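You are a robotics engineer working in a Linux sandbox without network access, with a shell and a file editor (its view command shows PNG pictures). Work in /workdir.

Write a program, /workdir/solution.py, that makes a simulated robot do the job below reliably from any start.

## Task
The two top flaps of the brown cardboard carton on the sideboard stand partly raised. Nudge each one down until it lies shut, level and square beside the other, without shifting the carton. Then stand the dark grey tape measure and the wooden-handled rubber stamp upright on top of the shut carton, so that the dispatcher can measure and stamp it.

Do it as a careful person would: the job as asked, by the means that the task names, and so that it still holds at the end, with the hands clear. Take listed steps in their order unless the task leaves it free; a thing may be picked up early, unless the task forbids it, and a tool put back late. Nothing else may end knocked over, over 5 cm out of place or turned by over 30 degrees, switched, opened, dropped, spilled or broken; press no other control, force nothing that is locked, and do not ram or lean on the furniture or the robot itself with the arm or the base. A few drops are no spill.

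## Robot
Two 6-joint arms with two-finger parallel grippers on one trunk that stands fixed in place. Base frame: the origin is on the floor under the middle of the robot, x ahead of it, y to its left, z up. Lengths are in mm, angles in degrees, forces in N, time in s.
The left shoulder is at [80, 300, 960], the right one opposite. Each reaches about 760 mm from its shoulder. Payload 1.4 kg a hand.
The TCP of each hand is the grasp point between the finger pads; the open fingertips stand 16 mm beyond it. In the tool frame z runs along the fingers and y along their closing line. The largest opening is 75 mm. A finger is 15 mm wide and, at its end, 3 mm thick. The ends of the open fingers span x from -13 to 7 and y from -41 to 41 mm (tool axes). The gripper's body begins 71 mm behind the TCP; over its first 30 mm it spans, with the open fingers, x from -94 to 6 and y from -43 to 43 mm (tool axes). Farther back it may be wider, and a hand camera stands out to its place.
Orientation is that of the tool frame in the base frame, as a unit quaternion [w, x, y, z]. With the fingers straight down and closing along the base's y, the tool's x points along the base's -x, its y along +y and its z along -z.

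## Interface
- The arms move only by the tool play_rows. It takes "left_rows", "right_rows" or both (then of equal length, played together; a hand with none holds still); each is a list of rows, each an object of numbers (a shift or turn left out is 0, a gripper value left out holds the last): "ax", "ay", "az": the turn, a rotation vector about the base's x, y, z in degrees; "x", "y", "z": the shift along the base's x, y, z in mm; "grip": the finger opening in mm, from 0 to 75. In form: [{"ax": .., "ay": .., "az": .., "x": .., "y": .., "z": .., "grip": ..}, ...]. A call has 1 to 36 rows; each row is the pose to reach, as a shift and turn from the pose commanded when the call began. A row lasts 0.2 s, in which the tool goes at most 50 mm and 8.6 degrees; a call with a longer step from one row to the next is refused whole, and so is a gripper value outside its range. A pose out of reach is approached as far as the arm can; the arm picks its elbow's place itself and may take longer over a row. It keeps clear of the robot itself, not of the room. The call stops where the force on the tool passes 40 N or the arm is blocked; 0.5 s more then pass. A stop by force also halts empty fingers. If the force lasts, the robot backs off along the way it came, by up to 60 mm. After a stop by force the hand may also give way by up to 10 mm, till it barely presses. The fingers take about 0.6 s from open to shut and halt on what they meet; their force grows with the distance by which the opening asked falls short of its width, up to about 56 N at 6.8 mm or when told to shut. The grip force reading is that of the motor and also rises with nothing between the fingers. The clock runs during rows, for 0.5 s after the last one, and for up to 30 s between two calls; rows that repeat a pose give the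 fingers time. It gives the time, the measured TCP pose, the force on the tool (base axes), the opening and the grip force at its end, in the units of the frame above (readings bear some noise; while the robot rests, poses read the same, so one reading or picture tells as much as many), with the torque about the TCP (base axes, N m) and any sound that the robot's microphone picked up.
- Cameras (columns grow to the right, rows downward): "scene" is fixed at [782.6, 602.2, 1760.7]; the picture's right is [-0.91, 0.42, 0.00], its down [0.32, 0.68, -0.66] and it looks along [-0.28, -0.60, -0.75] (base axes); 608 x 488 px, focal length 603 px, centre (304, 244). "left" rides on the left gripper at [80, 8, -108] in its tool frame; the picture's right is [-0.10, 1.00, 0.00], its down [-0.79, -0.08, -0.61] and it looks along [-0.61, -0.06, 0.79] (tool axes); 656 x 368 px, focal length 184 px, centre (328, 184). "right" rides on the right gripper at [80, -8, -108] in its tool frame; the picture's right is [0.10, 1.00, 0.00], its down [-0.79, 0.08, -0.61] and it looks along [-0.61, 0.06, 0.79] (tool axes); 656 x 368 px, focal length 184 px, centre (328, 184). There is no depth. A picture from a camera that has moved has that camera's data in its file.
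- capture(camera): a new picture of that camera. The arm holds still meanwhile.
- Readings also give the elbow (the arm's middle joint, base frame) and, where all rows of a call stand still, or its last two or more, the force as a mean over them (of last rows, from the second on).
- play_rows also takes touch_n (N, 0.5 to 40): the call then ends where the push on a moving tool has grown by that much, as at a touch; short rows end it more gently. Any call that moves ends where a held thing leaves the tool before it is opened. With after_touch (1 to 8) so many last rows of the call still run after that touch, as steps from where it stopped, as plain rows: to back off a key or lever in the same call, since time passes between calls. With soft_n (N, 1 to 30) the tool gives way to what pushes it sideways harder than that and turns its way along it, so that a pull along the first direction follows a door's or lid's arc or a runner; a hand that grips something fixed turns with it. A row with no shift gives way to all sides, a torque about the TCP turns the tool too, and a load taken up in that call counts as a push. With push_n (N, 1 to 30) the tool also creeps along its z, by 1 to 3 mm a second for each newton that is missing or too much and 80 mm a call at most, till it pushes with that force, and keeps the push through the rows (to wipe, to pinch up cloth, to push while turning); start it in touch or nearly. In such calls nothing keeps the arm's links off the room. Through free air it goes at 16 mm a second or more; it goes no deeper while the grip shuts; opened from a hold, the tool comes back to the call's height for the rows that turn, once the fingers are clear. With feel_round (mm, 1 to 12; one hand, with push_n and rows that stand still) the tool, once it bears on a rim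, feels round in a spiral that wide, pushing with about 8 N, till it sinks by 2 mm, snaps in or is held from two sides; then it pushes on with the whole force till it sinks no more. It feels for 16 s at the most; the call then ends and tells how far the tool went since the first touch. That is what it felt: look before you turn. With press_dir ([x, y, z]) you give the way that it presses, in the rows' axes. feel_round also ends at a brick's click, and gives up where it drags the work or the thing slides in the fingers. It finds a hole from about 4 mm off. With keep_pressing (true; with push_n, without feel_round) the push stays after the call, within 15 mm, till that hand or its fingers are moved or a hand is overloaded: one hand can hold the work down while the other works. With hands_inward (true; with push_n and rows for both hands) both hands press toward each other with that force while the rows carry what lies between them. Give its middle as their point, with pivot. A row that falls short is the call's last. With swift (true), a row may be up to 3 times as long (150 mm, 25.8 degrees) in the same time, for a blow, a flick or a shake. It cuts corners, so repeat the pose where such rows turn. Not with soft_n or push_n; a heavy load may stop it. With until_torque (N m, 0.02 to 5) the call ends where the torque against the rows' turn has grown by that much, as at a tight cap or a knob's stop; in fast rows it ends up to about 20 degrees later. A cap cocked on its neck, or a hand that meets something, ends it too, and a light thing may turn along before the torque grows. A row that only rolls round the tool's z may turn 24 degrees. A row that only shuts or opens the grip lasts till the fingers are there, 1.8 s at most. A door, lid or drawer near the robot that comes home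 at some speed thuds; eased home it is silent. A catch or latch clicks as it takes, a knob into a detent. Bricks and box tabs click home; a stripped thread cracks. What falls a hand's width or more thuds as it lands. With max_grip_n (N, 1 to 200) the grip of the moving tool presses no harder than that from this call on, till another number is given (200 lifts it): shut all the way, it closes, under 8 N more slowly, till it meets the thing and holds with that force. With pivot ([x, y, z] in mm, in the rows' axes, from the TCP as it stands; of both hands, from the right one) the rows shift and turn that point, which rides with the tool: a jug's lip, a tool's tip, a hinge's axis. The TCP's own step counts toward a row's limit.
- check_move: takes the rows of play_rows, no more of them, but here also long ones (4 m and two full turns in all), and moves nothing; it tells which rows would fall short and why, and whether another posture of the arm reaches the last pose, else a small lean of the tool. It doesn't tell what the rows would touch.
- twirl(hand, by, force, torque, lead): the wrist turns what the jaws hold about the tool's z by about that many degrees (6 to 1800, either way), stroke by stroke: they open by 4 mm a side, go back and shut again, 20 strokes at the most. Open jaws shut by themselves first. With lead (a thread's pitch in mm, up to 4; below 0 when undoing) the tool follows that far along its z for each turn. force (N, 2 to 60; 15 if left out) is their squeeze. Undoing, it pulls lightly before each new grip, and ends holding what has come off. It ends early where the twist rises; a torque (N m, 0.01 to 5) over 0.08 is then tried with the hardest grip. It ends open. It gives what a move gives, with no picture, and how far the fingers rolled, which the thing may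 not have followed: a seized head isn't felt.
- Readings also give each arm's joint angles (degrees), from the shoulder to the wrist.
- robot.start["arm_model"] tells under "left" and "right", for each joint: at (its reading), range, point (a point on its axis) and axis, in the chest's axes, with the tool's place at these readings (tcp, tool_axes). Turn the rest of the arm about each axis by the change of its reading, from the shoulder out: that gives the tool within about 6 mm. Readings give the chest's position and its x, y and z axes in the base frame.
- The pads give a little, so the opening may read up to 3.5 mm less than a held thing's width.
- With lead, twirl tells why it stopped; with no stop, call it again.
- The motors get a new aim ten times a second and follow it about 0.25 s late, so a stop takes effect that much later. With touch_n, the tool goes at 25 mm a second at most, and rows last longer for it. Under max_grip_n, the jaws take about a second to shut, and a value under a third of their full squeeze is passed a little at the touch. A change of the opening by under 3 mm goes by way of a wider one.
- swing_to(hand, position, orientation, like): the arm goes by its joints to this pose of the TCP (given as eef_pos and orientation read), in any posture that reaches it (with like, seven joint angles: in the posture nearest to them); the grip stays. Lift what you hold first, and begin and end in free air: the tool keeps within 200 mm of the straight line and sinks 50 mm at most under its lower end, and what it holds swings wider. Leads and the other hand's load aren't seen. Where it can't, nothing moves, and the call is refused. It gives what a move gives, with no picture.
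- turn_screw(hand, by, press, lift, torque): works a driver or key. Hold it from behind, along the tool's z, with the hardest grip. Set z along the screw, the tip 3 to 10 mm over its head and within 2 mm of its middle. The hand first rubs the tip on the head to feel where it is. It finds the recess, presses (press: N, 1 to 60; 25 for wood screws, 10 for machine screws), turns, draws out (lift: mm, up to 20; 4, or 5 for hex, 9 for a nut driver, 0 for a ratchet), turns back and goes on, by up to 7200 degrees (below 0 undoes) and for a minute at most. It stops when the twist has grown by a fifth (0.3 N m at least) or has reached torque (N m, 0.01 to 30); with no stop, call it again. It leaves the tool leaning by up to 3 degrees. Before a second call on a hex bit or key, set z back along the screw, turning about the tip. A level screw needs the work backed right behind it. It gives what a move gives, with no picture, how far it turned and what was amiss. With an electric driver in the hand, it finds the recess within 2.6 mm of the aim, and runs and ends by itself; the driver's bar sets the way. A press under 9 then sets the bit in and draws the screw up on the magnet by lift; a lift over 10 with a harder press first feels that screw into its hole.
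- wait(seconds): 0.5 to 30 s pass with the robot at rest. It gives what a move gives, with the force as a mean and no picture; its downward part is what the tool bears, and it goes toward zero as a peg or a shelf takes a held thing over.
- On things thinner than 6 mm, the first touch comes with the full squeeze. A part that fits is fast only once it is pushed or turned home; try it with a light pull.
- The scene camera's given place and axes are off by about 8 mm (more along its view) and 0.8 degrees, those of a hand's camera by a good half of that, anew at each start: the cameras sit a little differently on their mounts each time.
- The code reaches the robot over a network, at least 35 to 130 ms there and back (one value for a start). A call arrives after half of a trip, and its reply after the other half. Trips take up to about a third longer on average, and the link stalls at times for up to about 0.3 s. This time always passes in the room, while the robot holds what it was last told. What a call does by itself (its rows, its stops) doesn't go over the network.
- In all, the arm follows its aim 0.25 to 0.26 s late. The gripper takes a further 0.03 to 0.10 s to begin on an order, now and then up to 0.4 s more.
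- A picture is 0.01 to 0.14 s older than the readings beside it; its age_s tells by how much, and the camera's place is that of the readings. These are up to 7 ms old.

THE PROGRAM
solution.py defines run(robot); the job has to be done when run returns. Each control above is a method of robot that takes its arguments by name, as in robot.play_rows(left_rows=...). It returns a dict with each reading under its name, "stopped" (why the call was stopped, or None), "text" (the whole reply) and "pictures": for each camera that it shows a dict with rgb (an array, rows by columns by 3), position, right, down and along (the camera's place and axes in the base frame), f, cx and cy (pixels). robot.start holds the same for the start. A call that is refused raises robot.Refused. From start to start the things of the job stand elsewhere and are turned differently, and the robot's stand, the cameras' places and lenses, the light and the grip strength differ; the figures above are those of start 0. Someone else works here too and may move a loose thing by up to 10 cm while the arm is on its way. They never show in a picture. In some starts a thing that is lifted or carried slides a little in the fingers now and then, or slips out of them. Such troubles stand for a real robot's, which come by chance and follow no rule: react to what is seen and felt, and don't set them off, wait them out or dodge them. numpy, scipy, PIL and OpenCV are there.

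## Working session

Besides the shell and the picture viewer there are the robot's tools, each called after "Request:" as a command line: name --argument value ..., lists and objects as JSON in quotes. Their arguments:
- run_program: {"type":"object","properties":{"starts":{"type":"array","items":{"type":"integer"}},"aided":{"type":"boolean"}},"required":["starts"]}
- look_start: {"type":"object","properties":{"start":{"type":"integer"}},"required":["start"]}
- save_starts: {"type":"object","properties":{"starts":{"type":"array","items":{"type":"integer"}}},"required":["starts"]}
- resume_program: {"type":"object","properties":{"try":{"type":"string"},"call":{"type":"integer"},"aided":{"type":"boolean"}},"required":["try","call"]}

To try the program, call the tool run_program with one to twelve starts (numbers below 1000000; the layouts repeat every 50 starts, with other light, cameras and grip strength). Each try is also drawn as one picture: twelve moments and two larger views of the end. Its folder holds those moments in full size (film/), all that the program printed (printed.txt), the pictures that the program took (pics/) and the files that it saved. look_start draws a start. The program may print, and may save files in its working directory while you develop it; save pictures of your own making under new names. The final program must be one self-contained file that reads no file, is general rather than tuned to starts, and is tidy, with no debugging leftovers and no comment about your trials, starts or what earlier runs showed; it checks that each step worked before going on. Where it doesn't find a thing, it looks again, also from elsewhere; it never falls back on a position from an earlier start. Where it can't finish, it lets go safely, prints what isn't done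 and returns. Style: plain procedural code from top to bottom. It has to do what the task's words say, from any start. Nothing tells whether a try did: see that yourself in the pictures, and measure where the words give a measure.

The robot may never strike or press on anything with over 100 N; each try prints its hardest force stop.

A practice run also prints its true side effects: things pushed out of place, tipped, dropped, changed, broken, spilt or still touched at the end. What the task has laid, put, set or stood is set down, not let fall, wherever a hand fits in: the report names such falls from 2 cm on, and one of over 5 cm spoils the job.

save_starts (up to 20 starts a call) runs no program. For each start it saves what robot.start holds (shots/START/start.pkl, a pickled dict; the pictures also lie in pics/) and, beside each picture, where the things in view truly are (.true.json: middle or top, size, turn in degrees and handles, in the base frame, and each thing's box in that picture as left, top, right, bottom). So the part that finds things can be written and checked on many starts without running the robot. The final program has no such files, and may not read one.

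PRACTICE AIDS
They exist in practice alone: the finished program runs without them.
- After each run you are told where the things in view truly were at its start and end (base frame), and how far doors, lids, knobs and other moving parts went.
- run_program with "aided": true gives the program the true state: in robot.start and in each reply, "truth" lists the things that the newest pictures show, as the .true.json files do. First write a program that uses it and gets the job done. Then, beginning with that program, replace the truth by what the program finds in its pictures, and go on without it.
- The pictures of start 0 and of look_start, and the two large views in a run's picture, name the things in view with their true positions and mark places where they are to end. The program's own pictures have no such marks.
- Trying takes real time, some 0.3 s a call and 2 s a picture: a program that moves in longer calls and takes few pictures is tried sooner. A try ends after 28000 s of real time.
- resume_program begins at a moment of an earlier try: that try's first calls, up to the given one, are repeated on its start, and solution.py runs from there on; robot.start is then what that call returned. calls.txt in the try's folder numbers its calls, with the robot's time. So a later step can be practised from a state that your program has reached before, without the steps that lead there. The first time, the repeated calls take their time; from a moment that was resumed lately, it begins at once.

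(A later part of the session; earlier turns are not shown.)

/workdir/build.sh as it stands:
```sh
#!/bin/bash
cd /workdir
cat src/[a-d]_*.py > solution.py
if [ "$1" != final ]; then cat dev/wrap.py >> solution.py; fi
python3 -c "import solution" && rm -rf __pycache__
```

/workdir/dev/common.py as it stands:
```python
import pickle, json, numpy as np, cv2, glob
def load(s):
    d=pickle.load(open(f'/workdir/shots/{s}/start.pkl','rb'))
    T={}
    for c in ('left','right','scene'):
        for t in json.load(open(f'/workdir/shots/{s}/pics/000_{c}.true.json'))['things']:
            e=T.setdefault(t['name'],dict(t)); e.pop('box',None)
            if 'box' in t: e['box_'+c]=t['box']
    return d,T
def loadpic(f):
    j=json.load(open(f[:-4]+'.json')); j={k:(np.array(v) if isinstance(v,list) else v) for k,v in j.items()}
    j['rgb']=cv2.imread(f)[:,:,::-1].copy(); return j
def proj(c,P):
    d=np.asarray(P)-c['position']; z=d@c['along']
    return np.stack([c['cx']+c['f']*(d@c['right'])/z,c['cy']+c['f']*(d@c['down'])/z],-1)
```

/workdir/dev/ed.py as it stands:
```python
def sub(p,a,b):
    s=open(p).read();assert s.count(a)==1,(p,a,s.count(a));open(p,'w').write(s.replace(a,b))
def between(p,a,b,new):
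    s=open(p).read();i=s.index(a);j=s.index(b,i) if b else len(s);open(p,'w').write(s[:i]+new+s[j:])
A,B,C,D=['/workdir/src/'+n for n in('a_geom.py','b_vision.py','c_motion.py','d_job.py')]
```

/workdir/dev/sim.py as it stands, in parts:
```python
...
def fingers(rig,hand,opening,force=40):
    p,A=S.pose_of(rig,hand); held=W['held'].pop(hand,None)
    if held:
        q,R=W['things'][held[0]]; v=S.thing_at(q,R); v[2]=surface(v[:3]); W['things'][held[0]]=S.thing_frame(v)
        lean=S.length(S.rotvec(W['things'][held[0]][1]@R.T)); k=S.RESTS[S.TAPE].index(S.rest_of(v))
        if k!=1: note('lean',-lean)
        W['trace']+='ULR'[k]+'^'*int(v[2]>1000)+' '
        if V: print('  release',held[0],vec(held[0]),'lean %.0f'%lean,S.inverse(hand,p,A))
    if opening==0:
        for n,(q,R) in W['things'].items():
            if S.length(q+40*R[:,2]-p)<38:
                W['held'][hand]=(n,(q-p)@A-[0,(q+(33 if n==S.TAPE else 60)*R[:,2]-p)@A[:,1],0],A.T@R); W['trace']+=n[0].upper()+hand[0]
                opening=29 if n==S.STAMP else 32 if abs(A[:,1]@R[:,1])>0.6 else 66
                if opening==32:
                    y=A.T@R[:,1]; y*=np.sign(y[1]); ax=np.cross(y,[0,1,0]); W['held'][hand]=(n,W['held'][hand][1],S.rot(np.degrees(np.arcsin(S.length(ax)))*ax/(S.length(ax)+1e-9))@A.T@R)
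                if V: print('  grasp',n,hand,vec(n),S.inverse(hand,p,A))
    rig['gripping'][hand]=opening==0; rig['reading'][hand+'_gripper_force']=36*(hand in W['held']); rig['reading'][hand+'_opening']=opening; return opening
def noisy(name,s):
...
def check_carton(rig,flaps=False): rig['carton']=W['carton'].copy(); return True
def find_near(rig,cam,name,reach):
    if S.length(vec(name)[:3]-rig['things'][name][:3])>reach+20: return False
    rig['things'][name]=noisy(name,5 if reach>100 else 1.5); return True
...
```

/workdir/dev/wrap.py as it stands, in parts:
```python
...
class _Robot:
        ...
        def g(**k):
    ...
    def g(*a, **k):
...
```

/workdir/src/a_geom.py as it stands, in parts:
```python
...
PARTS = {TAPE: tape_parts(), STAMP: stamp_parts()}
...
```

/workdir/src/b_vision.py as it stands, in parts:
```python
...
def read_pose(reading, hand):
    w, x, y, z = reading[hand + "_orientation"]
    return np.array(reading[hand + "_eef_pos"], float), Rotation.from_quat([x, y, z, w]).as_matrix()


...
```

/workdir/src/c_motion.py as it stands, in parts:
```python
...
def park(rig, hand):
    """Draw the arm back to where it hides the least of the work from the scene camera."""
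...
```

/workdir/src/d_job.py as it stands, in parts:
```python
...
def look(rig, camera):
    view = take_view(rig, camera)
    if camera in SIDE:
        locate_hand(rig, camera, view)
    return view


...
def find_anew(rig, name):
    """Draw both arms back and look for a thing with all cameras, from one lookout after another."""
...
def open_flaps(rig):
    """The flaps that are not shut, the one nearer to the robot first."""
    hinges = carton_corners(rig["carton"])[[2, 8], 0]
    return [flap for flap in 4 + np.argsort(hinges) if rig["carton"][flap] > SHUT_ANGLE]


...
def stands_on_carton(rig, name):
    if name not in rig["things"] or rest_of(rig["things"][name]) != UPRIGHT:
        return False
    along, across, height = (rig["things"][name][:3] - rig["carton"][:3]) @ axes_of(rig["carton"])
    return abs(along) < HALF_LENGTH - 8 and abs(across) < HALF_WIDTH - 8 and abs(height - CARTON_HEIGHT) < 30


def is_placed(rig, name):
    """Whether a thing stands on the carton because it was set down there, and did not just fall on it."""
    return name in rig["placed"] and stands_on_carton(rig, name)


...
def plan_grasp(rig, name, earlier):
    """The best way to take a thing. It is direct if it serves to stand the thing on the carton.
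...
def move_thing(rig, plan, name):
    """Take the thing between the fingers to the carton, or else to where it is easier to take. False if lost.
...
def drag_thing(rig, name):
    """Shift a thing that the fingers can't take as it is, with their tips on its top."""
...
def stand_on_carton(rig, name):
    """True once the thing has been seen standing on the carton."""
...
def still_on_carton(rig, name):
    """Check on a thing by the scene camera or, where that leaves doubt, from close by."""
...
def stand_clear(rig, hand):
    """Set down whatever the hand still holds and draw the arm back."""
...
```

```bash
cd /workdir; pkill -f dev/sim.py; sed -i "s/rig\['gripping'\]\[hand\]=opening==0;/rig['gripping'][hand]=opening==0 or hand in W['held'];/" dev/sim.py; timeout 500 python3 -u dev/sim.py 0 24 LtRA
```

```text
0 [ 523.  -24. 1050.  293.    0. -101.] gap0 TlL D ? D ? TlL TlU TlU^ RlU^   | other 0 slide<approach<appr | own -15 slide<let_go<move_thing
1 [ 518. -154. 1050.  112.    0. -101.] gap0 TrL D ? TrL TrU TrU^ RlU^   | 
2 [ 613. -252.  920.  216.    0. -101.] gap121 TrL TrL TrU TrU^ RlU^   | own -11 slide<let_go<move_thing
3 [ 587. -126. 1050.   34.    0. -101.] gap0 TrL TrU TrU^ RlU^   | own -15 slide<let_go<move_thing
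4 [ 614.   49. 1050.  219.    0. -101.] gap0 TrL TrL TrU TrU^ RlU^   | 
5 [ 472.  -87. 1050.   19.    0. -101.] gap0 TrL TrU TrU^ RlU^   | own -15 slide<let_go<move_thing
6 [ 528. -184.  920.  355.    0. -101.] gap43 TrL TrU TrU^ RlU^   | 
7 [ 642.  -76. 1050.  108.    0. -101.] gap0 TlL TlL TlU TlU TlU^ RlU RlU^   | 
8 [ 497. -265.  920.  313.    0. -101.] gap177 TrL TrU TrU^ RlU^   | own -14 slide<let_go<move_thing
9 [ 492. -101. 1050.  258.    0. -101.] gap0 TrL TrL TrU TrU^ RlU^   | 
10 [ 549.  -70. 1050.  185.    0. -101.] gap0 TrL TrL TrU TrU^ RlU^   | 
11 [ 584. -101.  920.   53.    0. -101.] gap61 TrL TrU TrU^ RlU^   | own -15 slide<let_go<move_thing
12 [ 594.  -60.  920.  126.    0. -101.] gap15 TrL TrU TrU^ RlU^   | table -7 slide<lower<set_down
13 [ 440.  -99. 1050.   28.    0. -101.] gap0 TrL TrU TrU^ RlU^   | own -15 slide<let_go<move_thing
14 [ 592. -146.  920.  231.    0. -101.] gap10 TrL TrL TrU TrU^ RlU^   | load 6 slide<move_thing
15 [ 712. -192.  920.  351.    0. -101.] gap83 TrL TrU TrU^ RlU^   | own -14 slide<let_go<move_thing
16 [ 510.  -90.  920.  224.    0. -101.] gap13 TrL TrL TrU TrU^ RlU^   | 
17 [ 617.  -97. 1050.   77.    0. -101.] gap0 TrL TrU TrU^ RlU^   | 
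18 [ 583. -184.  920.  349.    0. -101.] gap48 TrL TrU TrU^ RlU^   | own -12 slide<let_go<move_thing
19 [ 473.  -39. 1050.  330.    0. -101.] gap0 TlL TlU TlU^ RlU^   | carton 8 slide<lower<set_down | own -15 slide<let_go<move_thing
20 [ 518.  -86.  920.  147.    0. -101.] gap76 TlL D ? D ? TlL D ? D ? D ? D ? D ? RlU^ TlU TlU^   | carton 5 travel<go_to_view<drag_thing | own -12 slide<let_go<move_thing
21 [ 569.  -90.  920.  227.    0. -101.] gap11 TrL TrL TrU TrU^ RlU^   | own -13 slide<let_go<move_thing
22 [ 487. -250.  920.  165.    0. -101.] gap97 TrL TrL TrU TrU^ RlU^   | own -12 slide<let_go<move_thing
23 [ 542.  -77. 1050.  235.    0. -101.] gap0 TrL TrL TrU TrU^ RlU^   | 
{'other': 1, 'own': 13, 'notdone': 0, 'hit': np.int64(0), 'table': 1, 'load': 1, 'carton': 2} calls 56.9 grips 4.62 136s
```

Request:
resume_program --try "017_start3204" --call 51 --aided true

```text
start 3204: the program ran to its end; ended at 344 s after 148 calls; force stops 0; side effects: none; picture: runs/021_start3204/film.png
truly, at the start (base frame, mm): untaped carton front flap middle [752.0, 41.0, 1076.0], turned to 34.8 degrees (shut 0.0, open 170.0); untaped carton back flap middle [634.0, 43.0, 1076.0], turned to 34.9 degrees (shut 0.0, open 170.0); tape measure middle [449.0, -148.0, 953.0], turned 136.0 degrees; untaped carton middle [693.0, 42.0, 983.0], turned 89.0 degrees; rubber stamp middle [582.0, 214.0, 959.0], turned 0.0 degrees; right case latch middle [487.0, 627.0, 934.0], turned to 100.0 degrees (shut 0.0, open 100.0); bolt box middle [644.0, 93.0, 954.0], turned 89.0 degrees
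truly, at the end (base frame, mm): untaped carton front flap middle [744.0, 41.0, 1048.0], turned to -0.0 degrees (shut 0.0, open 170.0); untaped carton back flap middle [643.0, 43.0, 1048.0], turned to -0.0 degrees (shut 0.0, open 170.0); tape measure middle [635.0, -29.0, 1083.0], turned 27.0 degrees; untaped carton middle [693.0, 42.0, 983.0], turned 89.0 degrees; rubber stamp middle [653.0, 117.0, 1089.0], turned 24.0 degrees; right case latch middle [487.0, 627.0, 934.0], turned to 100.0 degrees (shut 0.0, open 100.0)
truly, parts that move: untaped carton front flap turns from 0 (shut) to 170 (open) degrees: 34.8 at the start, -0 to 34.8 on the way, -0 at the end; untaped carton back flap turns from 0 (shut) to 170 (open) degrees: 34.9 at the start, -0 to 34.9 on the way, -0 at the end; right case latch turns from 0 (shut) to 100 (open) degrees: 100 at the start, 100 to 100 on the way, 100 at the end
clock 343 calls 146
```

Request:
resume_program --try "017_start3232" --call 55 --aided true

```text
start 3232: the program ran to its end; ended at 351 s after 145 calls; force stops 0; side effects: none; picture: runs/022_start3232/film.png
truly, at the start (base frame, mm): untaped carton front flap middle [457.0, -107.0, 1076.0], turned to 34.8 degrees (shut 0.0, open 170.0); untaped carton back flap middle [573.0, -83.0, 1076.0], turned to 34.9 degrees (shut 0.0, open 170.0); tape measure middle [543.0, -415.0, 953.0], turned -43.0 degrees; untaped carton middle [515.0, -95.0, 983.0], turned -78.0 degrees; rubber stamp middle [624.0, 273.0, 959.0], turned -3.0 degrees; right case latch middle [487.0, 527.0, 934.0], turned to 100.0 degrees (shut 0.0, open 100.0); pin box middle [549.0, -16.0, 954.0], turned -78.0 degrees; hex socket middle [670.0, 510.0, 936.0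], turned -90.0 degrees
truly, at the end (base frame, mm): untaped carton front flap middle [466.0, -106.0, 1048.0], turned to -0.0 degrees (shut 0.0, open 170.0); untaped carton back flap middle [564.0, -84.0, 1048.0], turned to -0.0 degrees (shut 0.0, open 170.0); tape measure middle [569.0, -157.0, 1083.0], turned 17.0 degrees; untaped carton middle [515.0, -95.0, 983.0], turned -78.0 degrees; rubber stamp middle [470.0, -46.0, 1089.0], turned -39.0 degrees; right case latch middle [487.0, 527.0, 934.0], turned to 100.0 degrees (shut 0.0, open 100.0); hex socket middle [670.0, 510.0, 936.0], turned -90.0 degrees
truly, parts that move: untaped carton front flap turns from 0 (shut) to 170 (open) degrees: 34.8 at the start, -0 to 34.8 on the way, -0 at the end; untaped carton back flap turns from 0 (shut) to 170 (open) degrees: 34.9 at the start, -0 to 34.9 on the way, -0 at the end; right case latch turns from 0 (shut) to 100 (open) degrees: 100 at the start, 100 to 100 on the way, 100 at the end; left case latch turns from 0 (shut) to 100 (open) degrees: 100 at the start, 100 to 100 on the way, 100 at the end; tool case lid turns from 180 (shut) to 0 (open) degrees: -0 at the start, -0 to -0 on the way, -0 at the end
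clock 350 calls 143
```

Request:
resume_program --try "017_start3229" --call 53 --aided true

```text
start 3229: the program ran to its end; ended at 227 s after 66 calls; force stops 0; side effects: none; picture: runs/023_start3229/film.png
truly, at the start (base frame, mm): untaped carton front flap middle [463.0, 75.0, 1076.0], turned to 34.8 degrees (shut 0.0, open 170.0); untaped carton back flap middle [571.0, 127.0, 1076.0], turned to 34.9 degrees (shut 0.0, open 170.0); tape measure middle [556.0, -301.0, 953.0], turned -45.0 degrees; untaped carton middle [517.0, 101.0, 983.0], turned -65.0 degrees; rubber stamp middle [591.0, 320.0, 959.0], turned -101.0 degrees; pin box middle [532.0, 186.0, 954.0], turned -65.0 degrees; right case latch middle [437.0, 577.0, 934.0], turned to 100.0 degrees (shut 0.0, open 100.0); bolt box middle [584.0, 77.0, 954.0], turned -65.0 degrees
truly, at the end (base frame, mm): untaped carton front flap middle [471.0, 79.0, 1048.0], turned to -0.0 degrees (shut 0.0, open 170.0); untaped carton back flap middle [562.0, 123.0, 1048.0], turned to -0.0 degrees (shut 0.0, open 170.0); tape measure middle [524.0, 26.0, 1083.0], turned 33.0 degrees; untaped carton middle [517.0, 101.0, 983.0], turned -65.0 degrees; rubber stamp middle [538.0, 138.0, 1089.0], turned -81.0 degrees
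truly, parts that move: untaped carton front flap turns from 0 (shut) to 170 (open) degrees: 34.8 at the start, -0 to 34.8 on the way, -0 at the end; untaped carton back flap turns from 0 (shut) to 170 (open) degrees: 34.9 at the start, -0 to 34.9 on the way, -0 at the end; right case latch turns from 0 (shut) to 100 (open) degrees: 100 at the start, 100 to 100 on the way, 100 at the end; tool case lid turns from 180 (shut) to 0 (open) degrees: -0 at the start, -0 to -0 on the way, -0 at the end; left case latch turns from 0 (shut) to 100 (open) degrees: 100 at the start, 100 to 100 on the way, 100 at the end
clock 226 calls 64
```

```bash
cd /workdir && cat > dev/brief.sh <<'EOF'
#!/bin/bash
python3 /workdir/dev/sum.py "$@" | sed -E 's/ \.[0-9]+//g; s/ nc[0-9]+//g; s/ !(travel|carry_to_carton|move_thing|drag_thing)@[0-9]+//g; s/ g(45 g0 g52|75|54|52|60)//g; s/: stopped in row [0-9]+ \((right|left) hand\): the held?/slip/g' | cut -c1-700
EOF
chmod +x dev/brief.sh; dev/brief.sh runs/02[123]*
```

```text
021_start3204 A:r/75/F g32 <me@33 85 -186 -18 -245 -11> A:r/75/F g67 <me@62 13 -20 0 68 0> A:r/75/F g73 <me@89 15 -1 17 128 -89> A:r/75/T g32 <me@115 96 199 130 1 0> A:l/75/T g30 <st@141 71 -97 130 24 0>
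022_start3232 A:r/75/F g32 <me@31 72 46 -18 110 -13> A:r/75/F g67 <me@56 1 -3 0 85 0> A:r/75/F g72 <me@85 1 1 17 -102 -89> A:r/75/T g32 <me@113 51 226 130 55 0> A:l/75/T g29 <st@138 -154 -319 130 -36 0>
023_start3229 A:r/75/T g32 <me@32 35 74 0 8 0> A:l/60/T g29 <st@59 -53 -182 130 20 0>
```

```bash
cd /workdir && ./build.sh final && awk 'length>120{print FILENAME":"FNR}' solution.py; python3 -m pyflakes solution.py 2>&1 | head; python3 - <<'EOF'
import re,ast
s=open('/workdir/solution.py').read(); t=ast.parse(s)
names=[n.name for n in t.body if isinstance(n,ast.FunctionDef)]+[x.id for n in t.body if isinstance(n,ast.Assign) for tg in n.targets for x in ast.walk(tg) if isinstance(x,ast.Name)]
print('unused',[n for n in names if len(re.findall(r'\b'+n+r'\b',s))<2])
for f in ast.walk(t):
    if isinstance(f,ast.FunctionDef):
        st={x.id for x in ast.walk(f) if isinstance(x,ast.Name) and isinstance(x.ctx,ast.Store)}|{a.arg for a in f.args.args}
        ld={x.id for x in ast.walk(f) if isinstance(x,ast.Name) and isinstance(x.ctx,ast.Load)}
        if st-ld-{'_'}: print(f.name,st-ld)
print(len(s.splitlines())); print([i for i,l in enumerate(s.splitlines(),1) if l.startswith('# ---') and (s.splitlines()[i-2] or s.splitlines()[i-3] or not s.splitlines()[i-4])])
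EOF
sed -n '1,42p' solution.py; sed -n '/^def move_thing/,/^def plan_drag/p;/^def stand_on_carton/,$p' solution.py
```

```text
python3.13: No module named pyflakes
unused []
1399
[604]
"""Shut the carton's two flaps, then stand the tape measure and the stamp on it.

Lengths are in mm and angles in degrees, in the base frame unless stated.
A carton is [x, y, z, yaw, flap angle, flap angle]. A thing is [x, y, z, yaw, roll, pitch],
where roll and pitch are those of one of its ways to rest. In both, x, y, z is the point
of the ground under its middle.
"""
from collections import namedtuple

import cv2
import numpy as np
from scipy.spatial.transform import Rotation

UP = np.array([0.0, 0.0, 1.0])
TABLE = 920.0
HALF_LENGTH, HALF_WIDTH, HINGE_HEIGHT, CARTON_HEIGHT, FLAP = 140.0, 100.0, 127.5, 130.0, 99.5
TAPE, STAMP = "tape measure", "rubber stamp"
UPRIGHT, LYING, ON_RIM = (0.0, 0.0), (90.0, 0.0), (0.0, -101.0)
RESTS = {TAPE: (UPRIGHT, LYING, ON_RIM), STAMP: (UPRIGHT, LYING)}

SIDE = {"left": 1.0, "right": -1.0}
UPPER_ARM, FOREARM, FOREARM_BEND, WRIST = 264.0, 252.2, 13.76, 74.0
WRIST_TO_TCP = np.array([44.0, 0.0, 166.3])
JOINT_LOW = np.array([-100.0, -60.0, 27.0, -87.0, 4.0, -116.0])
JOINT_HIGH = np.array([100.0, 110.0, 165.0, 87.0, 176.0, 116.0])
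WIDE = 75.0
GRIP_FORCE = 40.0
SAG = 18.0

TILTS = np.arange(30.0, 82, 3)
GRASP_HEIGHTS = {TAPE: (45.0, 53.0), STAMP: (54.0, 59.0)}
LYING_GRASP_HEIGHT = {TAPE: 31.0, STAMP: 60.0}
LYING_HEADINGS = {TAPE: (0, 90, 180, 270), STAMP: (-40, -20, 0, 20, 40, 140, 160, 180, 200, 220)}
OPENINGS = (WIDE, 60.0, 48.0)
CARTON_MATCH, NEAR_MATCH, SEARCH_MATCH = 0.5, {TAPE: 0.45, STAMP: 0.38}, {TAPE: 0.6, STAMP: 0.38}
SHUT_ANGLE = 6.0
LOOKOUTS = (10.0, 40.0, -20.0)

Fit = namedtuple("Fit", "pose turn match support")


# ---------------------------------------------------------------- geometry
def move_thing(rig, plan, name):
    """Take the thing between the fingers to the carton, or else to where it is easier to take. False if lost.

    hold is the thing's foot and its axes, in the tool's axes.
    """
    hand = plan["hand"]
    width = move_fingers(rig, hand, 0.0)
    rig["placed"].discard(name)
    (position, frame), thing = true_pose(rig, hand), rig["things"][name]
    if name == TAPE and width < 36 and not lies(thing):
        thing[3] += wrap(np.degrees(np.arctan2(frame[1, 2], frame[0, 2])) - thing[3], 180)
    (foot, turned), (aim, axes) = thing_frame(thing), rig["aim"][hand]
    hold = (foot - position) @ frame, frame.T @ turned
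    hold[0][1] -= (grasp_point(thing, plan["height"]) - position) @ frame[:, 1]
    if not (holds(rig, hand) and slide(rig, hand, aim + (25 + SAG) * UP, axes) and holds(rig, hand)):
        done = False
    elif lies(thing) or (rest_of(thing) == ON_RIM and width < 38):
        done = put_upright(rig, hand, name, hold)
    elif plan["direct"] and width < 38:
        done = carry_to_carton(rig, plan, name, hold, frame)
        if done:
            rig["placed"].add(name)
    else:
        done = turn_in_place(rig, plan, name, hold, frame)
    if not done and carry(rig, hand, name, hold, position, frame):
        set_down(rig, hand, position, frame)
    elif not done and holds(rig, hand):
        lower_to_rest(rig, hand, rig["aim"][hand][1], TABLE + 20, 3.0)
    let_go(rig, hand, name, hold)
    return done


def plan_drag(rig, name):
def stand_on_carton(rig, name):
    """True once the thing has been seen standing on the carton."""
    seen = name in rig["things"] or find_anew(rig, name)
    for _ in range(9):
        if not seen or is_placed(rig, name):
            break
        plan = approach(rig, name)
        if plan and move_thing(rig, plan, name) and find_near(rig, plan["hand"], name, 40.0):
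            continue
        if not plan and is_placed(rig, name):
            break
        if not (plan or stands_on_carton(rig, name) or plan_grasp(rig, name, None)):
            drag_thing(rig, name)
        seen = find_anew(rig, name)
    return seen and stands_on_carton(rig, name)


def still_on_carton(rig, name):
    """Check on a thing by the scene camera or, where that leaves doubt, from close by."""
    placed = rig["things"][name]
    if find_near(rig, "scene", name, 20.0) and stands_on_carton(rig, name):
        return True
    rig["things"][name], seen = placed, False
    if name in rig["released"]:
        hand, position, axes = rig["released"][name]
        seen = go_to_view(rig, hand, name, position, axes) and find_near(rig, hand, name, 40.0)
        park(rig, hand)
    return (seen or find_anew(rig, name)) and stands_on_carton(rig, name)


# ---------------------------------------------------------------- the job

def do_job(rig):
    """Gives a list of what is not done."""
    for hand in SIDE:
        raise_hand(rig, hand, TABLE + 100)
    if not any(survey(rig, heading) for heading in LOOKOUTS):
        return ["the carton was not found"]
    if not shut_flaps(rig):
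        return ["a flap is not shut, so nothing was stood on the carton"]
    missing = [TAPE, STAMP]
    for _ in range(2):
        placed = [name for name in PARTS if name not in missing or stand_on_carton(rig, name)]
        for hand in SIDE:
            park(rig, hand)
        check_carton(rig, flaps=True)
        missing = [name for name in PARTS if not (name in placed and still_on_carton(rig, name))]
        if not missing:
            break
    return ["a flap is not shut"] * bool(open_flaps(rig)) + [f"the {name} is not seen standing on the carton"
                                                             for name in missing]


def stand_clear(rig, hand):
    """Set down whatever the hand still holds and draw the arm back."""
    if holds(rig, hand):
        lower_to_rest(rig, hand, rig["aim"][hand][1], TABLE + 20, 3.0)
        open_fingers(rig, hand, WIDE)
        raise_hand(rig, hand, pose_of(rig, hand)[0][2] + 80)
    park(rig, hand)


def run(robot):
    rig = {"robot": robot, "reading": robot.start, "carton": None, "things": {}, "released": {},
           "placed": set(), "gripping": {hand: False for hand in SIDE},
           "turns": {name: 0 for name in PARTS}, "cameras": {camera: {} for camera in (*SIDE, "scene")},
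           "aim": {hand: read_pose(robot.start, hand) for hand in SIDE},
           "error": {hand: (np.zeros(3), np.eye(3)) for hand in SIDE}}
    try:
        not_done = do_job(rig)
    except robot.Refused as refusal:
        not_done = [f"the job was broken off, as the robot refused a move ({refusal})"]
    for hand in SIDE:
        try:
            stand_clear(rig, hand)
        except robot.Refused:
            not_done.append(f"the {hand} hand could not be drawn back")
    for what in not_done:
        print(f"Not done: {what}.")
```

```bash
cd /workdir && cat > /tmp/e7.py <<'EOF'
import sys; sys.path.insert(0,'/workdir/dev')
from ed import *
s=open(B).read().rstrip('\n')+'\n\n\n'; open(B,'w').write(s)
between(A,'UP = np.array','Fit = namedtuple','''# The sideboard's height, the carton's size, and the roll and pitch at which the things can rest.
UP = np.array([0.0, 0.0, 1.0])
TABLE = 920.0
HALF_LENGTH, HALF_WIDTH, HINGE_HEIGHT, CARTON_HEIGHT, FLAP = 140.0, 100.0, 127.5, 130.0, 99.5
TAPE, STAMP = "tape measure", "rubber stamp"
UPRIGHT, LYING, ON_RIM = (0.0, 0.0), (90.0, 0.0), (0.0, -101.0)
RESTS = {TAPE: (UPRIGHT, LYING, ON_RIM), STAMP: (UPRIGHT, LYING)}

# The arms. SAG is how far a loaded hand may hang below its command.
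SIDE = {"left": 1.0, "right": -1.0}
UPPER_ARM, FOREARM, FOREARM_BEND, WRIST = 264.0, 252.2, 13.76, 74.0
WRIST_TO_TCP = np.array([44.0, 0.0, 166.3])
JOINT_LOW = np.array([-100.0, -60.0, 27.0, -87.0, 4.0, -116.0])
JOINT_HIGH = np.array([100.0, 110.0, 165.0, 87.0, 176.0, 116.0])
WIDE = 75.0
GRIP_FORCE = 40.0
SAG = 18.0

# The grasps to choose from.
TILTS = np.arange(30.0, 82, 3)
GRASP_HEIGHTS = {TAPE: (45.0, 53.0), STAMP: (54.0, 59.0)}
LYING_GRASP_HEIGHT = {TAPE: 31.0, STAMP: 60.0}
LYING_HEADINGS = {TAPE: (0, 90, 180, 270), STAMP: (-40, -20, 0, 20, 40, 140, 160, 180, 200, 220)}
OPENINGS = (WIDE, 60.0, 48.0)

# The share of an outline that must lie on a picture's edges, and the headings from which the hands look.
CARTON_MATCH = 0.5
NEAR_MATCH = {TAPE: 0.45, STAMP: 0.38}
SEARCH_MATCH = {TAPE: 0.6, STAMP: 0.38}
LOOKOUTS = (10.0, 40.0, -20.0)
SHUT_ANGLE = 6.0

''')
between(D,'    rig = {"robot": robot','    try:\n        not_done','''    rig = {
        "robot": robot,
        "reading": robot.start,
        "aim": {hand: read_pose(robot.start, hand) for hand in SIDE},  # the pose last commanded
        "error": {hand: (np.zeros(3), np.eye(3)) for hand in SIDE},  # from the pose as read to the true one
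        "gripping": {hand: False for hand in SIDE},
        "cameras": {camera: {} for camera in (*SIDE, "scene")},  # what the survey learns of each
        "carton": None,
        "things": {},
        "released": {},  # for each thing, the hand that last let go of it, and its pose
        "placed": set(),  # the things last set down on the carton
        "turns": {name: 0 for name in PARTS},  # how often each was turned in place
    }
''')
between(D,'    missing = [TAPE, STAMP]','def stand_clear(','''    missing = [TAPE, STAMP]
    for _ in range(2):
        standing = [name for name in PARTS if name not in missing or stand_on_carton(rig, name)]
        for hand in SIDE:
            park(rig, hand)
        check_carton(rig, flaps=True)
        missing = [name for name in PARTS if not (name in standing and still_on_carton(rig, name))]
        if not missing:
            break
    not_done = [f"the {name} is not seen standing on the carton" for name in missing]
    return not_done + ["a flap is not shut"] if open_flaps(rig) else not_done


''')
sub(D,'''        if plan and move_thing(rig, plan, name) and find_near(rig, plan["hand"], name, 40.0):
            continue
        if not plan and is_placed(rig, name):
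            break
        if not (plan or stands_on_carton(rig, name) or plan_grasp(rig, name, None)):
            drag_thing(rig, name)
        seen = find_anew(rig, name)
''','''        if plan:
            seen = move_thing(rig, plan, name) and find_near(rig, plan["hand"], name, 40.0)
        else:
            seen = is_placed(rig, name)
            if not stands_on_carton(rig, name) and plan_grasp(rig, name, None) is None:
                drag_thing(rig, name)
        seen = seen or find_anew(rig, name)
''')
EOF
python3 /tmp/e7.py && ./build.sh && timeout 560 python3 -u dev/sim.py 0 110
```

```text
73 TlU^ RlU RlU^   | lean -18 slide<lower<set_down
{'notdone': 0, 'hit': np.int64(0), 'lean': 1} calls 26.7 grips 2.17 306s
```

Request:
run_program --starts '[4011,4012,4013,4015,4016,4018,4020,4024,4026,4030,4033,4034]'

```text
start 4011: the program ran to its end; ended at 205 s after 115 calls; force stops 0; side effects: none; picture: runs/024_start4011/film.png
truly, at the start (base frame, mm): untaped carton front flap middle [495.0, 136.0, 1076.0], turned to 34.8 degrees (shut 0.0, open 170.0); untaped carton back flap middle [537.0, 24.0, 1076.0], turned to 34.9 degrees (shut 0.0, open 170.0); tape measure middle [554.0, -164.0, 953.0], turned 126.0 degrees; untaped carton middle [516.0, 80.0, 983.0], turned -159.0 degrees; rubber stamp middle [395.0, 290.0, 959.0], turned 6.0 degrees; right case latch middle [437.0, 527.0, 934.0], turned to 100.0 degrees (shut 0.0, open 100.0); pin box middle [599.0, 58.0, 954.0], turned -159.0 degrees; tool case middle [560.0, 615.0, 937.0], turned -90.0 degrees; left case latch middle [437.0, 703.0, 934.0], turned to 100.0 degrees (shut 0.0, open 100.0)
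truly, at the end (base frame, mm): untaped carton front flap middle [498.0, 127.0, 1048.0], turned to -0.0 degrees (shut 0.0, open 170.0); untaped carton back flap middle [534.0, 33.0, 1048.0], turned to -0.0 degrees (shut 0.0, open 170.0); tape measure middle [508.0, 43.0, 1083.0], turned -145.0 degrees; untaped carton middle [516.0, 80.0, 983.0], turned -159.0 degrees; rubber stamp middle [575.0, 136.0, 1089.0], turned -9.0 degrees; right case latch middle [437.0, 527.0, 934.0], turned to 100.0 degrees (shut 0.0, open 100.0); hex socket middle [650.0, 540.0, 936.0], turned -90.0 degrees; tool case middle [560.0, 615.0, 937.0], turned -90.0 degrees
truly, parts that move: untaped carton front flap turns from 0 (shut) to 170 (open) degrees: 34.8 at the start, -0 to 34.8 on the way, -0 at the end; untaped carton back flap turns from 0 (shut) to 170 (open) degrees: 34.9 at the start, -0 to 34.9 on the way, -0 at the end; right case latch turns from 0 (shut) to 100 (open) degrees: 100 at the start, 100 to 100 on the way, 100 at the end; left case latch turns from 0 (shut) to 100 (open) degrees: 100 at the start, 100 to 100 on the way, 100 at the end
clock 205 calls 115

start 4012: the program ran to its end; ended at 243 s after 120 calls; force stops 0; side effects: none; picture: runs/024_start4012/film.png
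truly, at the start (base frame, mm): untaped carton front flap middle [537.0, 42.0, 1076.0], turned to 34.8 degrees (shut 0.0, open 170.0); untaped carton back flap middle [555.0, 160.0, 1076.0], turned to 34.9 degrees (shut 0.0, open 170.0); tape measure middle [584.0, -130.0, 953.0], turned -58.0 degrees; untaped carton middle [546.0, 101.0, 983.0], turned -8.0 degrees; rubber stamp middle [661.0, 279.0, 959.0], turned 15.0 degrees; pin box middle [484.0, 161.0, 954.0], turned -8.0 degrees; bolt box middle [603.0, 143.0, 954.0], turned -8.0 degrees; right case latch middle [487.0, 627.0, 934.0], turned to 100.0 degrees (shut 0.0, open 100.0)
truly, at the end (base frame, mm): untaped carton front flap middle [539.0, 51.0, 1048.0], turned to -0.0 degrees (shut 0.0, open 170.0); untaped carton back flap middle [553.0, 151.0, 1048.0], turned to -0.0 degrees (shut 0.0, open 170.0); tape measure middle [507.0, 63.0, 1083.0], turned 38.0 degrees; untaped carton middle [546.0, 101.0, 983.0], turned -8.0 degrees; rubber stamp middle [603.0, 123.0, 1089.0], turned -15.0 degrees; pin box middle [484.0, 161.0, 954.0], turned -8.0 degrees; right case latch middle [487.0, 627.0, 934.0], turned to 100.0 degrees (shut 0.0, open 100.0)
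truly, parts that move: untaped carton front flap turns from 0 (shut) to 170 (open) degrees: 34.8 at the start, -0 to 34.8 on the way, -0 at the end; untaped carton back flap turns from 0 (shut) to 170 (open) degrees: 34.9 at the start, -0 to 34.9 on the way, -0 at the end; right case latch turns from 0 (shut) to 100 (open) degrees: 100 at the start, 100 to 100 on the way, 100 at the end
clock 242 calls 120

start 4013: the program ran to its end; ended at 160 s after 87 calls; force stops 0; side effects: none; picture: runs/024_start4013/film.png
truly, at the start (base frame, mm): untaped carton front flap middle [569.0, -26.0, 1076.0], turned to 34.8 degrees (shut 0.0, open 170.0); untaped carton back flap middle [575.0, -144.0, 1076.0], turned to 34.9 degrees (shut 0.0, open 170.0); tape measure middle [609.0, -263.0, 953.0], turned 43.0 degrees; untaped carton middle [572.0, -85.0, 983.0], turned -177.0 degrees; rubber stamp middle [568.0, 241.0, 959.0], turned -39.0 degrees; right case latch middle [437.0, 577.0, 934.0], turned to 100.0 degrees (shut 0.0, open 100.0); bolt box middle [525.0, -138.0, 954.0], turned -177.0 degrees
truly, at the end (base frame, mm): untaped carton front flap middle [569.0, -35.0, 1048.0], turned to -0.0 degrees (shut 0.0, open 170.0); untaped carton back flap middle [575.0, -135.0, 1048.0], turned to -0.0 degrees (shut 0.0, open 170.0); tape measure middle [597.0, -112.0, 1083.0], turned 21.0 degrees; untaped carton middle [572.0, -85.0, 983.0], turned -177.0 degrees; rubber stamp middle [501.0, -65.0, 1089.0], turned -70.0 degrees
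truly, parts that move: untaped carton front flap turns from 0 (shut) to 170 (open) degrees: 34.8 at the start, -0 to 34.8 on the way, -0 at the end; untaped carton back flap turns from 0 (shut) to 170 (open) degrees: 34.9 at the start, -0 to 34.9 on the way, -0 at the end; right case latch turns from 0 (shut) to 100 (open) degrees: 100 at the start, 100 to 100 on the way, 100 at the end
clock 158 calls 87

start 4015: the program ran to its end; ended at 346 s after 195 calls; force stops 0; side effects: none; picture: runs/024_start4015/film.png
truly, at the start (base frame, mm): untaped carton front flap middle [564.0, 17.0, 1076.0], turned to 34.8 degrees (shut 0.0, open 170.0); untaped carton back flap middle [632.0, 115.0, 1076.0], turned to 34.9 degrees (shut 0.0, open 170.0); tape measure middle [722.0, -259.0, 953.0], turned -167.0 degrees; untaped carton middle [598.0, 66.0, 983.0], turned -35.0 degrees; rubber stamp middle [517.0, 305.0, 959.0], turned -46.0 degrees; pin box middle [569.0, 147.0, 954.0], turned -35.0 degrees; bolt box middle [668.0, 79.0, 954.0], turned -35.0 degrees; right case latch middle [587.0, 627.0, 934.0], turned to 100.0 degrees (shut 0.0, open 100.0); fourth sideboard door middle [471.0, 330.0, 477.0], turned to 0.0 degrees (shut 0.0, open 100.0)
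truly, at the end (base frame, mm): untaped carton front flap middle [569.0, 25.0, 1048.0], turned to -0.0 degrees (shut 0.0, open 170.0); untaped carton back flap middle [627.0, 107.0, 1048.0], turned to -0.0 degrees (shut 0.0, open 170.0); tape measure middle [538.0, 51.0, 1083.0], turned -142.0 degrees; untaped carton middle [598.0, 66.0, 983.0], turned -35.0 degrees; rubber stamp middle [569.0, 141.0, 1089.0], turned -93.0 degrees
truly, parts that move: untaped carton front flap turns from 0 (shut) to 170 (open) degrees: 34.8 at the start, -0 to 34.8 on the way, -0 at the end; untaped carton back flap turns from 0 (shut) to 170 (open) degrees: 34.9 at the start, -0 to 34.9 on the way, -0 at the end; right case latch turns from 0 (shut) to 100 (open) degrees: 100 at the start, 100 to 100 on the way, 100 at the end; fourth sideboard door turns from 0 (shut) to 100 (open) degrees: 0 at the start, 0 to 0 on the way, 0 at the end
clock 344 calls 195

start 4016: the program ran to its end; ended at 160 s after 89 calls; force stops 0; side effects: none; picture: runs/024_start4016/film.png
truly, at the start (base frame, mm): untaped carton front flap middle [482.0, -5.0, 1076.0], turned to 34.8 degrees (shut 0.0, open 170.0); untaped carton back flap middle [482.0, 113.0, 1076.0], turned to 34.8 degrees (shut 0.0, open 170.0); tape measure middle [559.0, -304.0, 953.0], turned 52.0 degrees; untaped carton middle [482.0, 54.0, 983.0], turned 0.0 degrees; rubber stamp middle [565.0, 214.0, 959.0], turned 38.0 degrees; right case latch middle [437.0, 527.0, 934.0], turned to 100.0 degrees (shut 0.0, open 100.0); bolt box middle [532.0, 104.0, 954.0], turned 0.0 degrees; tool case middle [560.0, 615.0, 937.0], turned -90.0 degrees; left case latch middle [437.0, 703.0, 934.0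], turned to 100.0 degrees (shut 0.0, open 100.0)
truly, at the end (base frame, mm): untaped carton front flap middle [482.0, 3.0, 1048.0], turned to -0.0 degrees (shut 0.0, open 170.0); untaped carton back flap middle [482.0, 104.0, 1048.0], turned to -0.0 degrees (shut 0.0, open 170.0); tape measure middle [528.0, 23.0, 1083.0], turned 32.0 degrees; untaped carton middle [482.0, 54.0, 983.0], turned 0.0 degrees; rubber stamp middle [427.0, 71.0, 1089.0], turned 29.0 degrees; hex socket middle [650.0, 540.0, 936.0], turned -90.0 degrees; tool case middle [560.0, 615.0, 937.0], turned -90.0 degrees
truly, parts that move: untaped carton front flap turns from 0 (shut) to 170 (open) degrees: 34.8 at the start, -0 to 34.8 on the way, -0 at the end; untaped carton back flap turns from 0 (shut) to 170 (open) degrees: 34.8 at the start, -0 to 34.8 on the way, -0 at the end; right case latch turns from 0 (shut) to 100 (open) degrees: 100 at the start, 100 to 100 on the way, 100 at the end; left case latch turns from 0 (shut) to 100 (open) degrees: 100 at the start, 100 to 100 on the way, 100 at the end
clock 158 calls 89

start 4018: the program ran to its end; ended at 151 s after 84 calls; force stops 0; side effects: none; picture: runs/024_start4018/film.png
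truly, at the start (base frame, mm): untaped carton front flap middle [643.0, -55.0, 1076.0], turned to 34.8 degrees (shut 0.0, open 170.0); untaped carton back flap middle [737.0, 17.0, 1076.0], turned to 34.9 degrees (shut 0.0, open 170.0); tape measure middle [611.0, -308.0, 953.0], turned -138.0 degrees; untaped carton middle [690.0, -19.0, 983.0], turned -53.0 degrees; rubber stamp middle [608.0, 241.0, 959.0], turned -44.0 degrees; right case latch middle [587.0, 627.0, 934.0], turned to 100.0 degrees (shut 0.0, open 100.0); fourth sideboard door middle [471.0, 330.0, 477.0], turned to 0.0 degrees (shut 0.0, open 100.0); pin box middle [687.0, 67.0, 954.0], turned -53.0 degrees
truly, at the end (base frame, mm): untaped carton front flap middle [650.0, -50.0, 1048.0], turned to -0.0 degrees (shut 0.0, open 170.0); untaped carton back flap middle [730.0, 12.0, 1048.0], turned to -0.0 degrees (shut 0.0, open 170.0); tape measure middle [661.0, -72.0, 1083.0], turned -159.0 degrees; untaped carton middle [690.0, -19.0, 983.0], turned -53.0 degrees; rubber stamp middle [627.0, 25.0, 1089.0], turned -64.0 degrees; right case latch middle [587.0, 627.0, 934.0], turned to 100.0 degrees (shut 0.0, open 100.0)
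truly, parts that move: untaped carton front flap turns from 0 (shut) to 170 (open) degrees: 34.8 at the start, -0 to 34.8 on the way, -0 at the end; untaped carton back flap turns from 0 (shut) to 170 (open) degrees: 34.9 at the start, -0 to 34.9 on the way, -0 at the end; right case latch turns from 0 (shut) to 100 (open) degrees: 100 at the start, 100 to 100 on the way, 100 at the end; fourth sideboard door turns from 0 (shut) to 100 (open) degrees: 0 at the start, 0 to 0 on the way, 0 at the end
clock 149 calls 84

start 4020: the program ran to its end; ended at 154 s after 86 calls; force stops 0; side effects: none; picture: runs/024_start4020/film.png
truly, at the start (base frame, mm): untaped carton front flap middle [485.0, 183.0, 1076.0], turned to 34.8 degrees (shut 0.0, open 170.0); untaped carton back flap middle [479.0, 65.0, 1076.0], turned to 34.8 degrees (shut 0.0, open 170.0); tape measure middle [498.0, -209.0, 953.0], turned 15.0 degrees; untaped carton middle [482.0, 124.0, 983.0], turned 177.0 degrees; rubber stamp middle [462.0, 417.0, 959.0], turned -170.0 degrees; bolt box middle [430.0, 77.0, 954.0], turned 177.0 degrees; pin box middle [549.0, 71.0, 954.0], turned 177.0 degrees; right case latch middle [437.0, 627.0, 934.0], turned to 100.0 degrees (shut 0.0, open 100.0)
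truly, at the end (base frame, mm): untaped carton front flap middle [485.0, 174.0, 1048.0], turned to -0.0 degrees (shut 0.0, open 170.0); untaped carton back flap middle [479.0, 74.0, 1048.0], turned to -0.0 degrees (shut 0.0, open 170.0); tape measure middle [459.0, 92.0, 1083.0], turned 43.0 degrees; untaped carton middle [482.0, 124.0, 983.0], turned 177.0 degrees; rubber stamp middle [563.0, 151.0, 1089.0], turned 157.0 degrees
truly, parts that move: untaped carton front flap turns from 0 (shut) to 170 (open) degrees: 34.8 at the start, -0 to 34.8 on the way, -0 at the end; untaped carton back flap turns from 0 (shut) to 170 (open) degrees: 34.8 at the start, -0 to 34.8 on the way, -0 at the end; right case latch turns from 0 (shut) to 100 (open) degrees: 100 at the start, 100 to 100 on the way, 100 at the end; left case latch turns from 0 (shut) to 100 (open) degrees: 100 at the start, 100 to 100 on the way, 100 at the end
clock 152 calls 86

start 4024: the program ran to its end; ended at 191 s after 112 calls; force stops 0; side effects: none; picture: runs/024_start4024/film.png
truly, at the start (base frame, mm): untaped carton front flap middle [678.0, -79.0, 1076.0], turned to 34.8 degrees (shut 0.0, open 170.0); untaped carton back flap middle [564.0, -47.0, 1076.0], turned to 34.9 degrees (shut 0.0, open 170.0); tape measure middle [513.0, -375.0, 953.0], turned 82.0 degrees; untaped carton middle [621.0, -63.0, 983.0], turned 75.0 degrees; rubber stamp middle [610.0, 289.0, 959.0], turned -38.0 degrees; right case latch middle [437.0, 577.0, 934.0], turned to 100.0 degrees (shut 0.0, open 100.0); bolt box middle [586.0, -2.0, 954.0], turned 75.0 degrees; hex socket middle [620.0, 560.0, 936.0], turned -90.0 degrees
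truly, at the end (base frame, mm): untaped carton front flap middle [670.0, -76.0, 1048.0], turned to -0.0 degrees (shut 0.0, open 170.0); untaped carton back flap middle [572.0, -50.0, 1048.0], turned to -0.0 degrees (shut 0.0, open 170.0); tape measure middle [591.0, -126.0, 1083.0], turned 20.0 degrees; untaped carton middle [621.0, -63.0, 983.0], turned 75.0 degrees; rubber stamp middle [606.0, 18.0, 1089.0], turned -64.0 degrees; right case latch middle [437.0, 577.0, 934.0], turned to 100.0 degrees (shut 0.0, open 100.0); hex socket middle [620.0, 560.0, 936.0], turned -90.0 degrees
truly, parts that move: untaped carton front flap turns from 0 (shut) to 170 (open) degrees: 34.8 at the start, -0 to 34.8 on the way, -0 at the end; untaped carton back flap turns from 0 (shut) to 170 (open) degrees: 34.9 at the start, -0 to 34.9 on the way, -0 at the end; right case latch turns from 0 (shut) to 100 (open) degrees: 100 at the start, 100 to 100 on the way, 100 at the end; tool case lid turns from 180 (shut) to 0 (open) degrees: -0 at the start, -0 to -0 on the way, -0 at the end
clock 190 calls 112

start 4026: the program ran to its end; ended at 203 s after 115 calls; force stops 0; side effects: none; picture: runs/024_start4026/film.png
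truly, at the start (base frame, mm): untaped carton front flap middle [483.0, -134.0, 1076.0], turned to 34.8 degrees (shut 0.0, open 170.0); untaped carton back flap middle [513.0, -18.0, 1076.0], turned to 34.9 degrees (shut 0.0, open 170.0); tape measure middle [558.0, -308.0, 953.0], turned 96.0 degrees; untaped carton middle [498.0, -76.0, 983.0], turned -14.0 degrees; rubber stamp middle [403.0, 204.0, 959.0], turned -82.0 degrees; right case latch middle [437.0, 527.0, 934.0], turned to 100.0 degrees (shut 0.0, open 100.0); bolt box middle [559.0, -40.0, 954.0], turned -14.0 degrees; tool case middle [560.0, 615.0, 937.0], turned -90.0 degrees; left case latch middle [437.0, 703.0, 934.0], turned to 100.0 degrees (shut 0.0, open 100.0)
truly, at the end (base frame, mm): untaped carton front flap middle [485.0, -125.0, 1048.0], turned to -0.0 degrees (shut 0.0, open 170.0); untaped carton back flap middle [511.0, -27.0, 1048.0], turned to -0.0 degrees (shut 0.0, open 170.0); tape measure middle [544.0, -122.0, 1083.0], turned 19.0 degrees; untaped carton middle [498.0, -76.0, 983.0], turned -14.0 degrees; rubber stamp middle [453.0, -40.0, 1089.0], turned -106.0 degrees
truly, parts that move: untaped carton front flap turns from 0 (shut) to 170 (open) degrees: 34.8 at the start, -0 to 34.8 on the way, -0 at the end; untaped carton back flap turns from 0 (shut) to 170 (open) degrees: 34.9 at the start, -0 to 34.9 on the way, -0 at the end; right case latch turns from 0 (shut) to 100 (open) degrees: 100 at the start, 100 to 100 on the way, 100 at the end; left case latch turns from 0 (shut) to 100 (open) degrees: 100 at the start, 100 to 100 on the way, 100 at the end
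clock 202 calls 115

start 4030: the program ran to its end; ended at 158 s after 88 calls; force stops 0; side effects: none; picture: runs/024_start4030/film.png
truly, at the start (base frame, mm): untaped carton front flap middle [640.0, -35.0, 1076.0], turned to 34.8 degrees (shut 0.0, open 170.0); untaped carton back flap middle [656.0, 83.0, 1076.0], turned to 34.9 degrees (shut 0.0, open 170.0); tape measure middle [531.0, -267.0, 953.0], turned 55.0 degrees; untaped carton middle [648.0, 24.0, 983.0], turned -8.0 degrees; rubber stamp middle [560.0, 287.0, 959.0], turned 41.0 degrees; pin box middle [586.0, 83.0, 954.0], turned -8.0 degrees; right case latch middle [587.0, 527.0, 934.0], turned to 100.0 degrees (shut 0.0, open 100.0); fourth sideboard door middle [471.0, 230.0, 477.0], turned to 0.0 degrees (shut 0.0, open 100.0)
truly, at the end (base frame, mm): untaped carton front flap middle [641.0, -26.0, 1048.0], turned to -0.0 degrees (shut 0.0, open 170.0); untaped carton back flap middle [655.0, 74.0, 1048.0], turned to -0.0 degrees (shut 0.0, open 170.0); tape measure middle [609.0, -17.0, 1083.0], turned 30.0 degrees; untaped carton middle [648.0, 24.0, 983.0], turned -8.0 degrees; rubber stamp middle [588.0, 75.0, 1089.0], turned 20.0 degrees; right case latch middle [587.0, 527.0, 934.0], turned to 100.0 degrees (shut 0.0, open 100.0)
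truly, parts that move: untaped carton front flap turns from 0 (shut) to 170 (open) degrees: 34.8 at the start, -0 to 34.8 on the way, -0 at the end; untaped carton back flap turns from 0 (shut) to 170 (open) degrees: 34.9 at the start, -0 to 34.9 on the way, -0 at the end; right case latch turns from 0 (shut) to 100 (open) degrees: 100 at the start, 100 to 100 on the way, 100 at the end; fourth sideboard door turns from 0 (shut) to 100 (open) degrees: 0 at the start, 0 to 0 on the way, 0 at the end; left case latch turns from 0 (shut) to 100 (open) degrees: 100 at the start, 100 to 100 on the way, 100 at the end
clock 156 calls 88

start 4033: the program ran to its end; ended at 145 s after 82 calls; force stops 0; side effects: none; picture: runs/024_start4033/film.png
truly, at the start (base frame, mm): untaped carton front flap middle [750.0, -69.0, 1076.0], turned to 34.8 degrees (shut 0.0, open 170.0); untaped carton back flap middle [632.0, -63.0, 1076.0], turned to 34.9 degrees (shut 0.0, open 170.0); tape measure middle [464.0, -210.0, 953.0], turned -39.0 degrees; untaped carton middle [691.0, -66.0, 983.0], turned 87.0 degrees; rubber stamp middle [510.0, 302.0, 959.0], turned -63.0 degrees; right case latch middle [487.0, 527.0, 934.0], turned to 100.0 degrees (shut 0.0, open 100.0)
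truly, at the end (base frame, mm): untaped carton front flap middle [741.0, -68.0, 1048.0], turned to -0.0 degrees (shut 0.0, open 170.0); untaped carton back flap middle [641.0, -64.0, 1048.0], turned to -0.0 degrees (shut 0.0, open 170.0); tape measure middle [644.0, -137.0, 1083.0], turned 15.0 degrees; untaped carton middle [691.0, -66.0, 983.0], turned 87.0 degrees; rubber stamp middle [647.0, 15.0, 1089.0], turned -90.0 degrees
truly, parts that move: untaped carton front flap turns from 0 (shut) to 170 (open) degrees: 34.8 at the start, -0 to 34.8 on the way, -0 at the end; untaped carton back flap turns from 0 (shut) to 170 (open) degrees: 34.9 at the start, -0 to 34.9 on the way, -0 at the end; right case latch turns from 0 (shut) to 100 (open) degrees: 100 at the start, 100 to 100 on the way, 100 at the end; left case latch turns from 0 (shut) to 100 (open) degrees: 100 at the start, 100 to 100 on the way, 100 at the end
clock 144 calls 82

start 4034: the program ran to its end; ended at 174 s after 92 calls; force stops 0; side effects: none; picture: runs/024_start4034/film.png
truly, at the start (base frame, mm): untaped carton front flap middle [548.0, 166.0, 1076.0], turned to 34.8 degrees (shut 0.0, open 170.0); untaped carton back flap middle [492.0, 62.0, 1076.0], turned to 34.8 degrees (shut 0.0, open 170.0); tape measure middle [544.0, -309.0, 953.0], turned 146.0 degrees; untaped carton middle [520.0, 114.0, 983.0], turned 152.0 degrees; rubber stamp middle [493.0, 327.0, 959.0], turned -166.0 degrees; bolt box middle [452.0, 93.0, 954.0], turned 152.0 degrees; pin box middle [558.0, 37.0, 954.0], turned 152.0 degrees; right case latch middle [487.0, 627.0, 934.0], turned to 100.0 degrees (shut 0.0, open 100.0)
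truly, at the end (base frame, mm): untaped carton front flap middle [544.0, 159.0, 1048.0], turned to -0.0 degrees (shut 0.0, open 170.0); untaped carton back flap middle [496.0, 69.0, 1048.0], turned to -0.0 degrees (shut 0.0, open 170.0); tape measure middle [499.0, 94.0, 1083.0], turned -139.0 degrees; untaped carton middle [520.0, 114.0, 983.0], turned 152.0 degrees; rubber stamp middle [597.0, 85.0, 1089.0], turned -165.0 degrees; bolt box middle [452.0, 93.0, 954.0], turned 152.0 degrees
truly, parts that move: untaped carton front flap turns from 0 (shut) to 170 (open) degrees: 34.8 at the start, -0 to 34.8 on the way, -0 at the end; untaped carton back flap turns from 0 (shut) to 170 (open) degrees: 34.8 at the start, -0 to 34.8 on the way, -0 at the end; right case latch turns from 0 (shut) to 100 (open) degrees: 100 at the start, 100 to 100 on the way, 100 at the end
clock 172 calls 92
```

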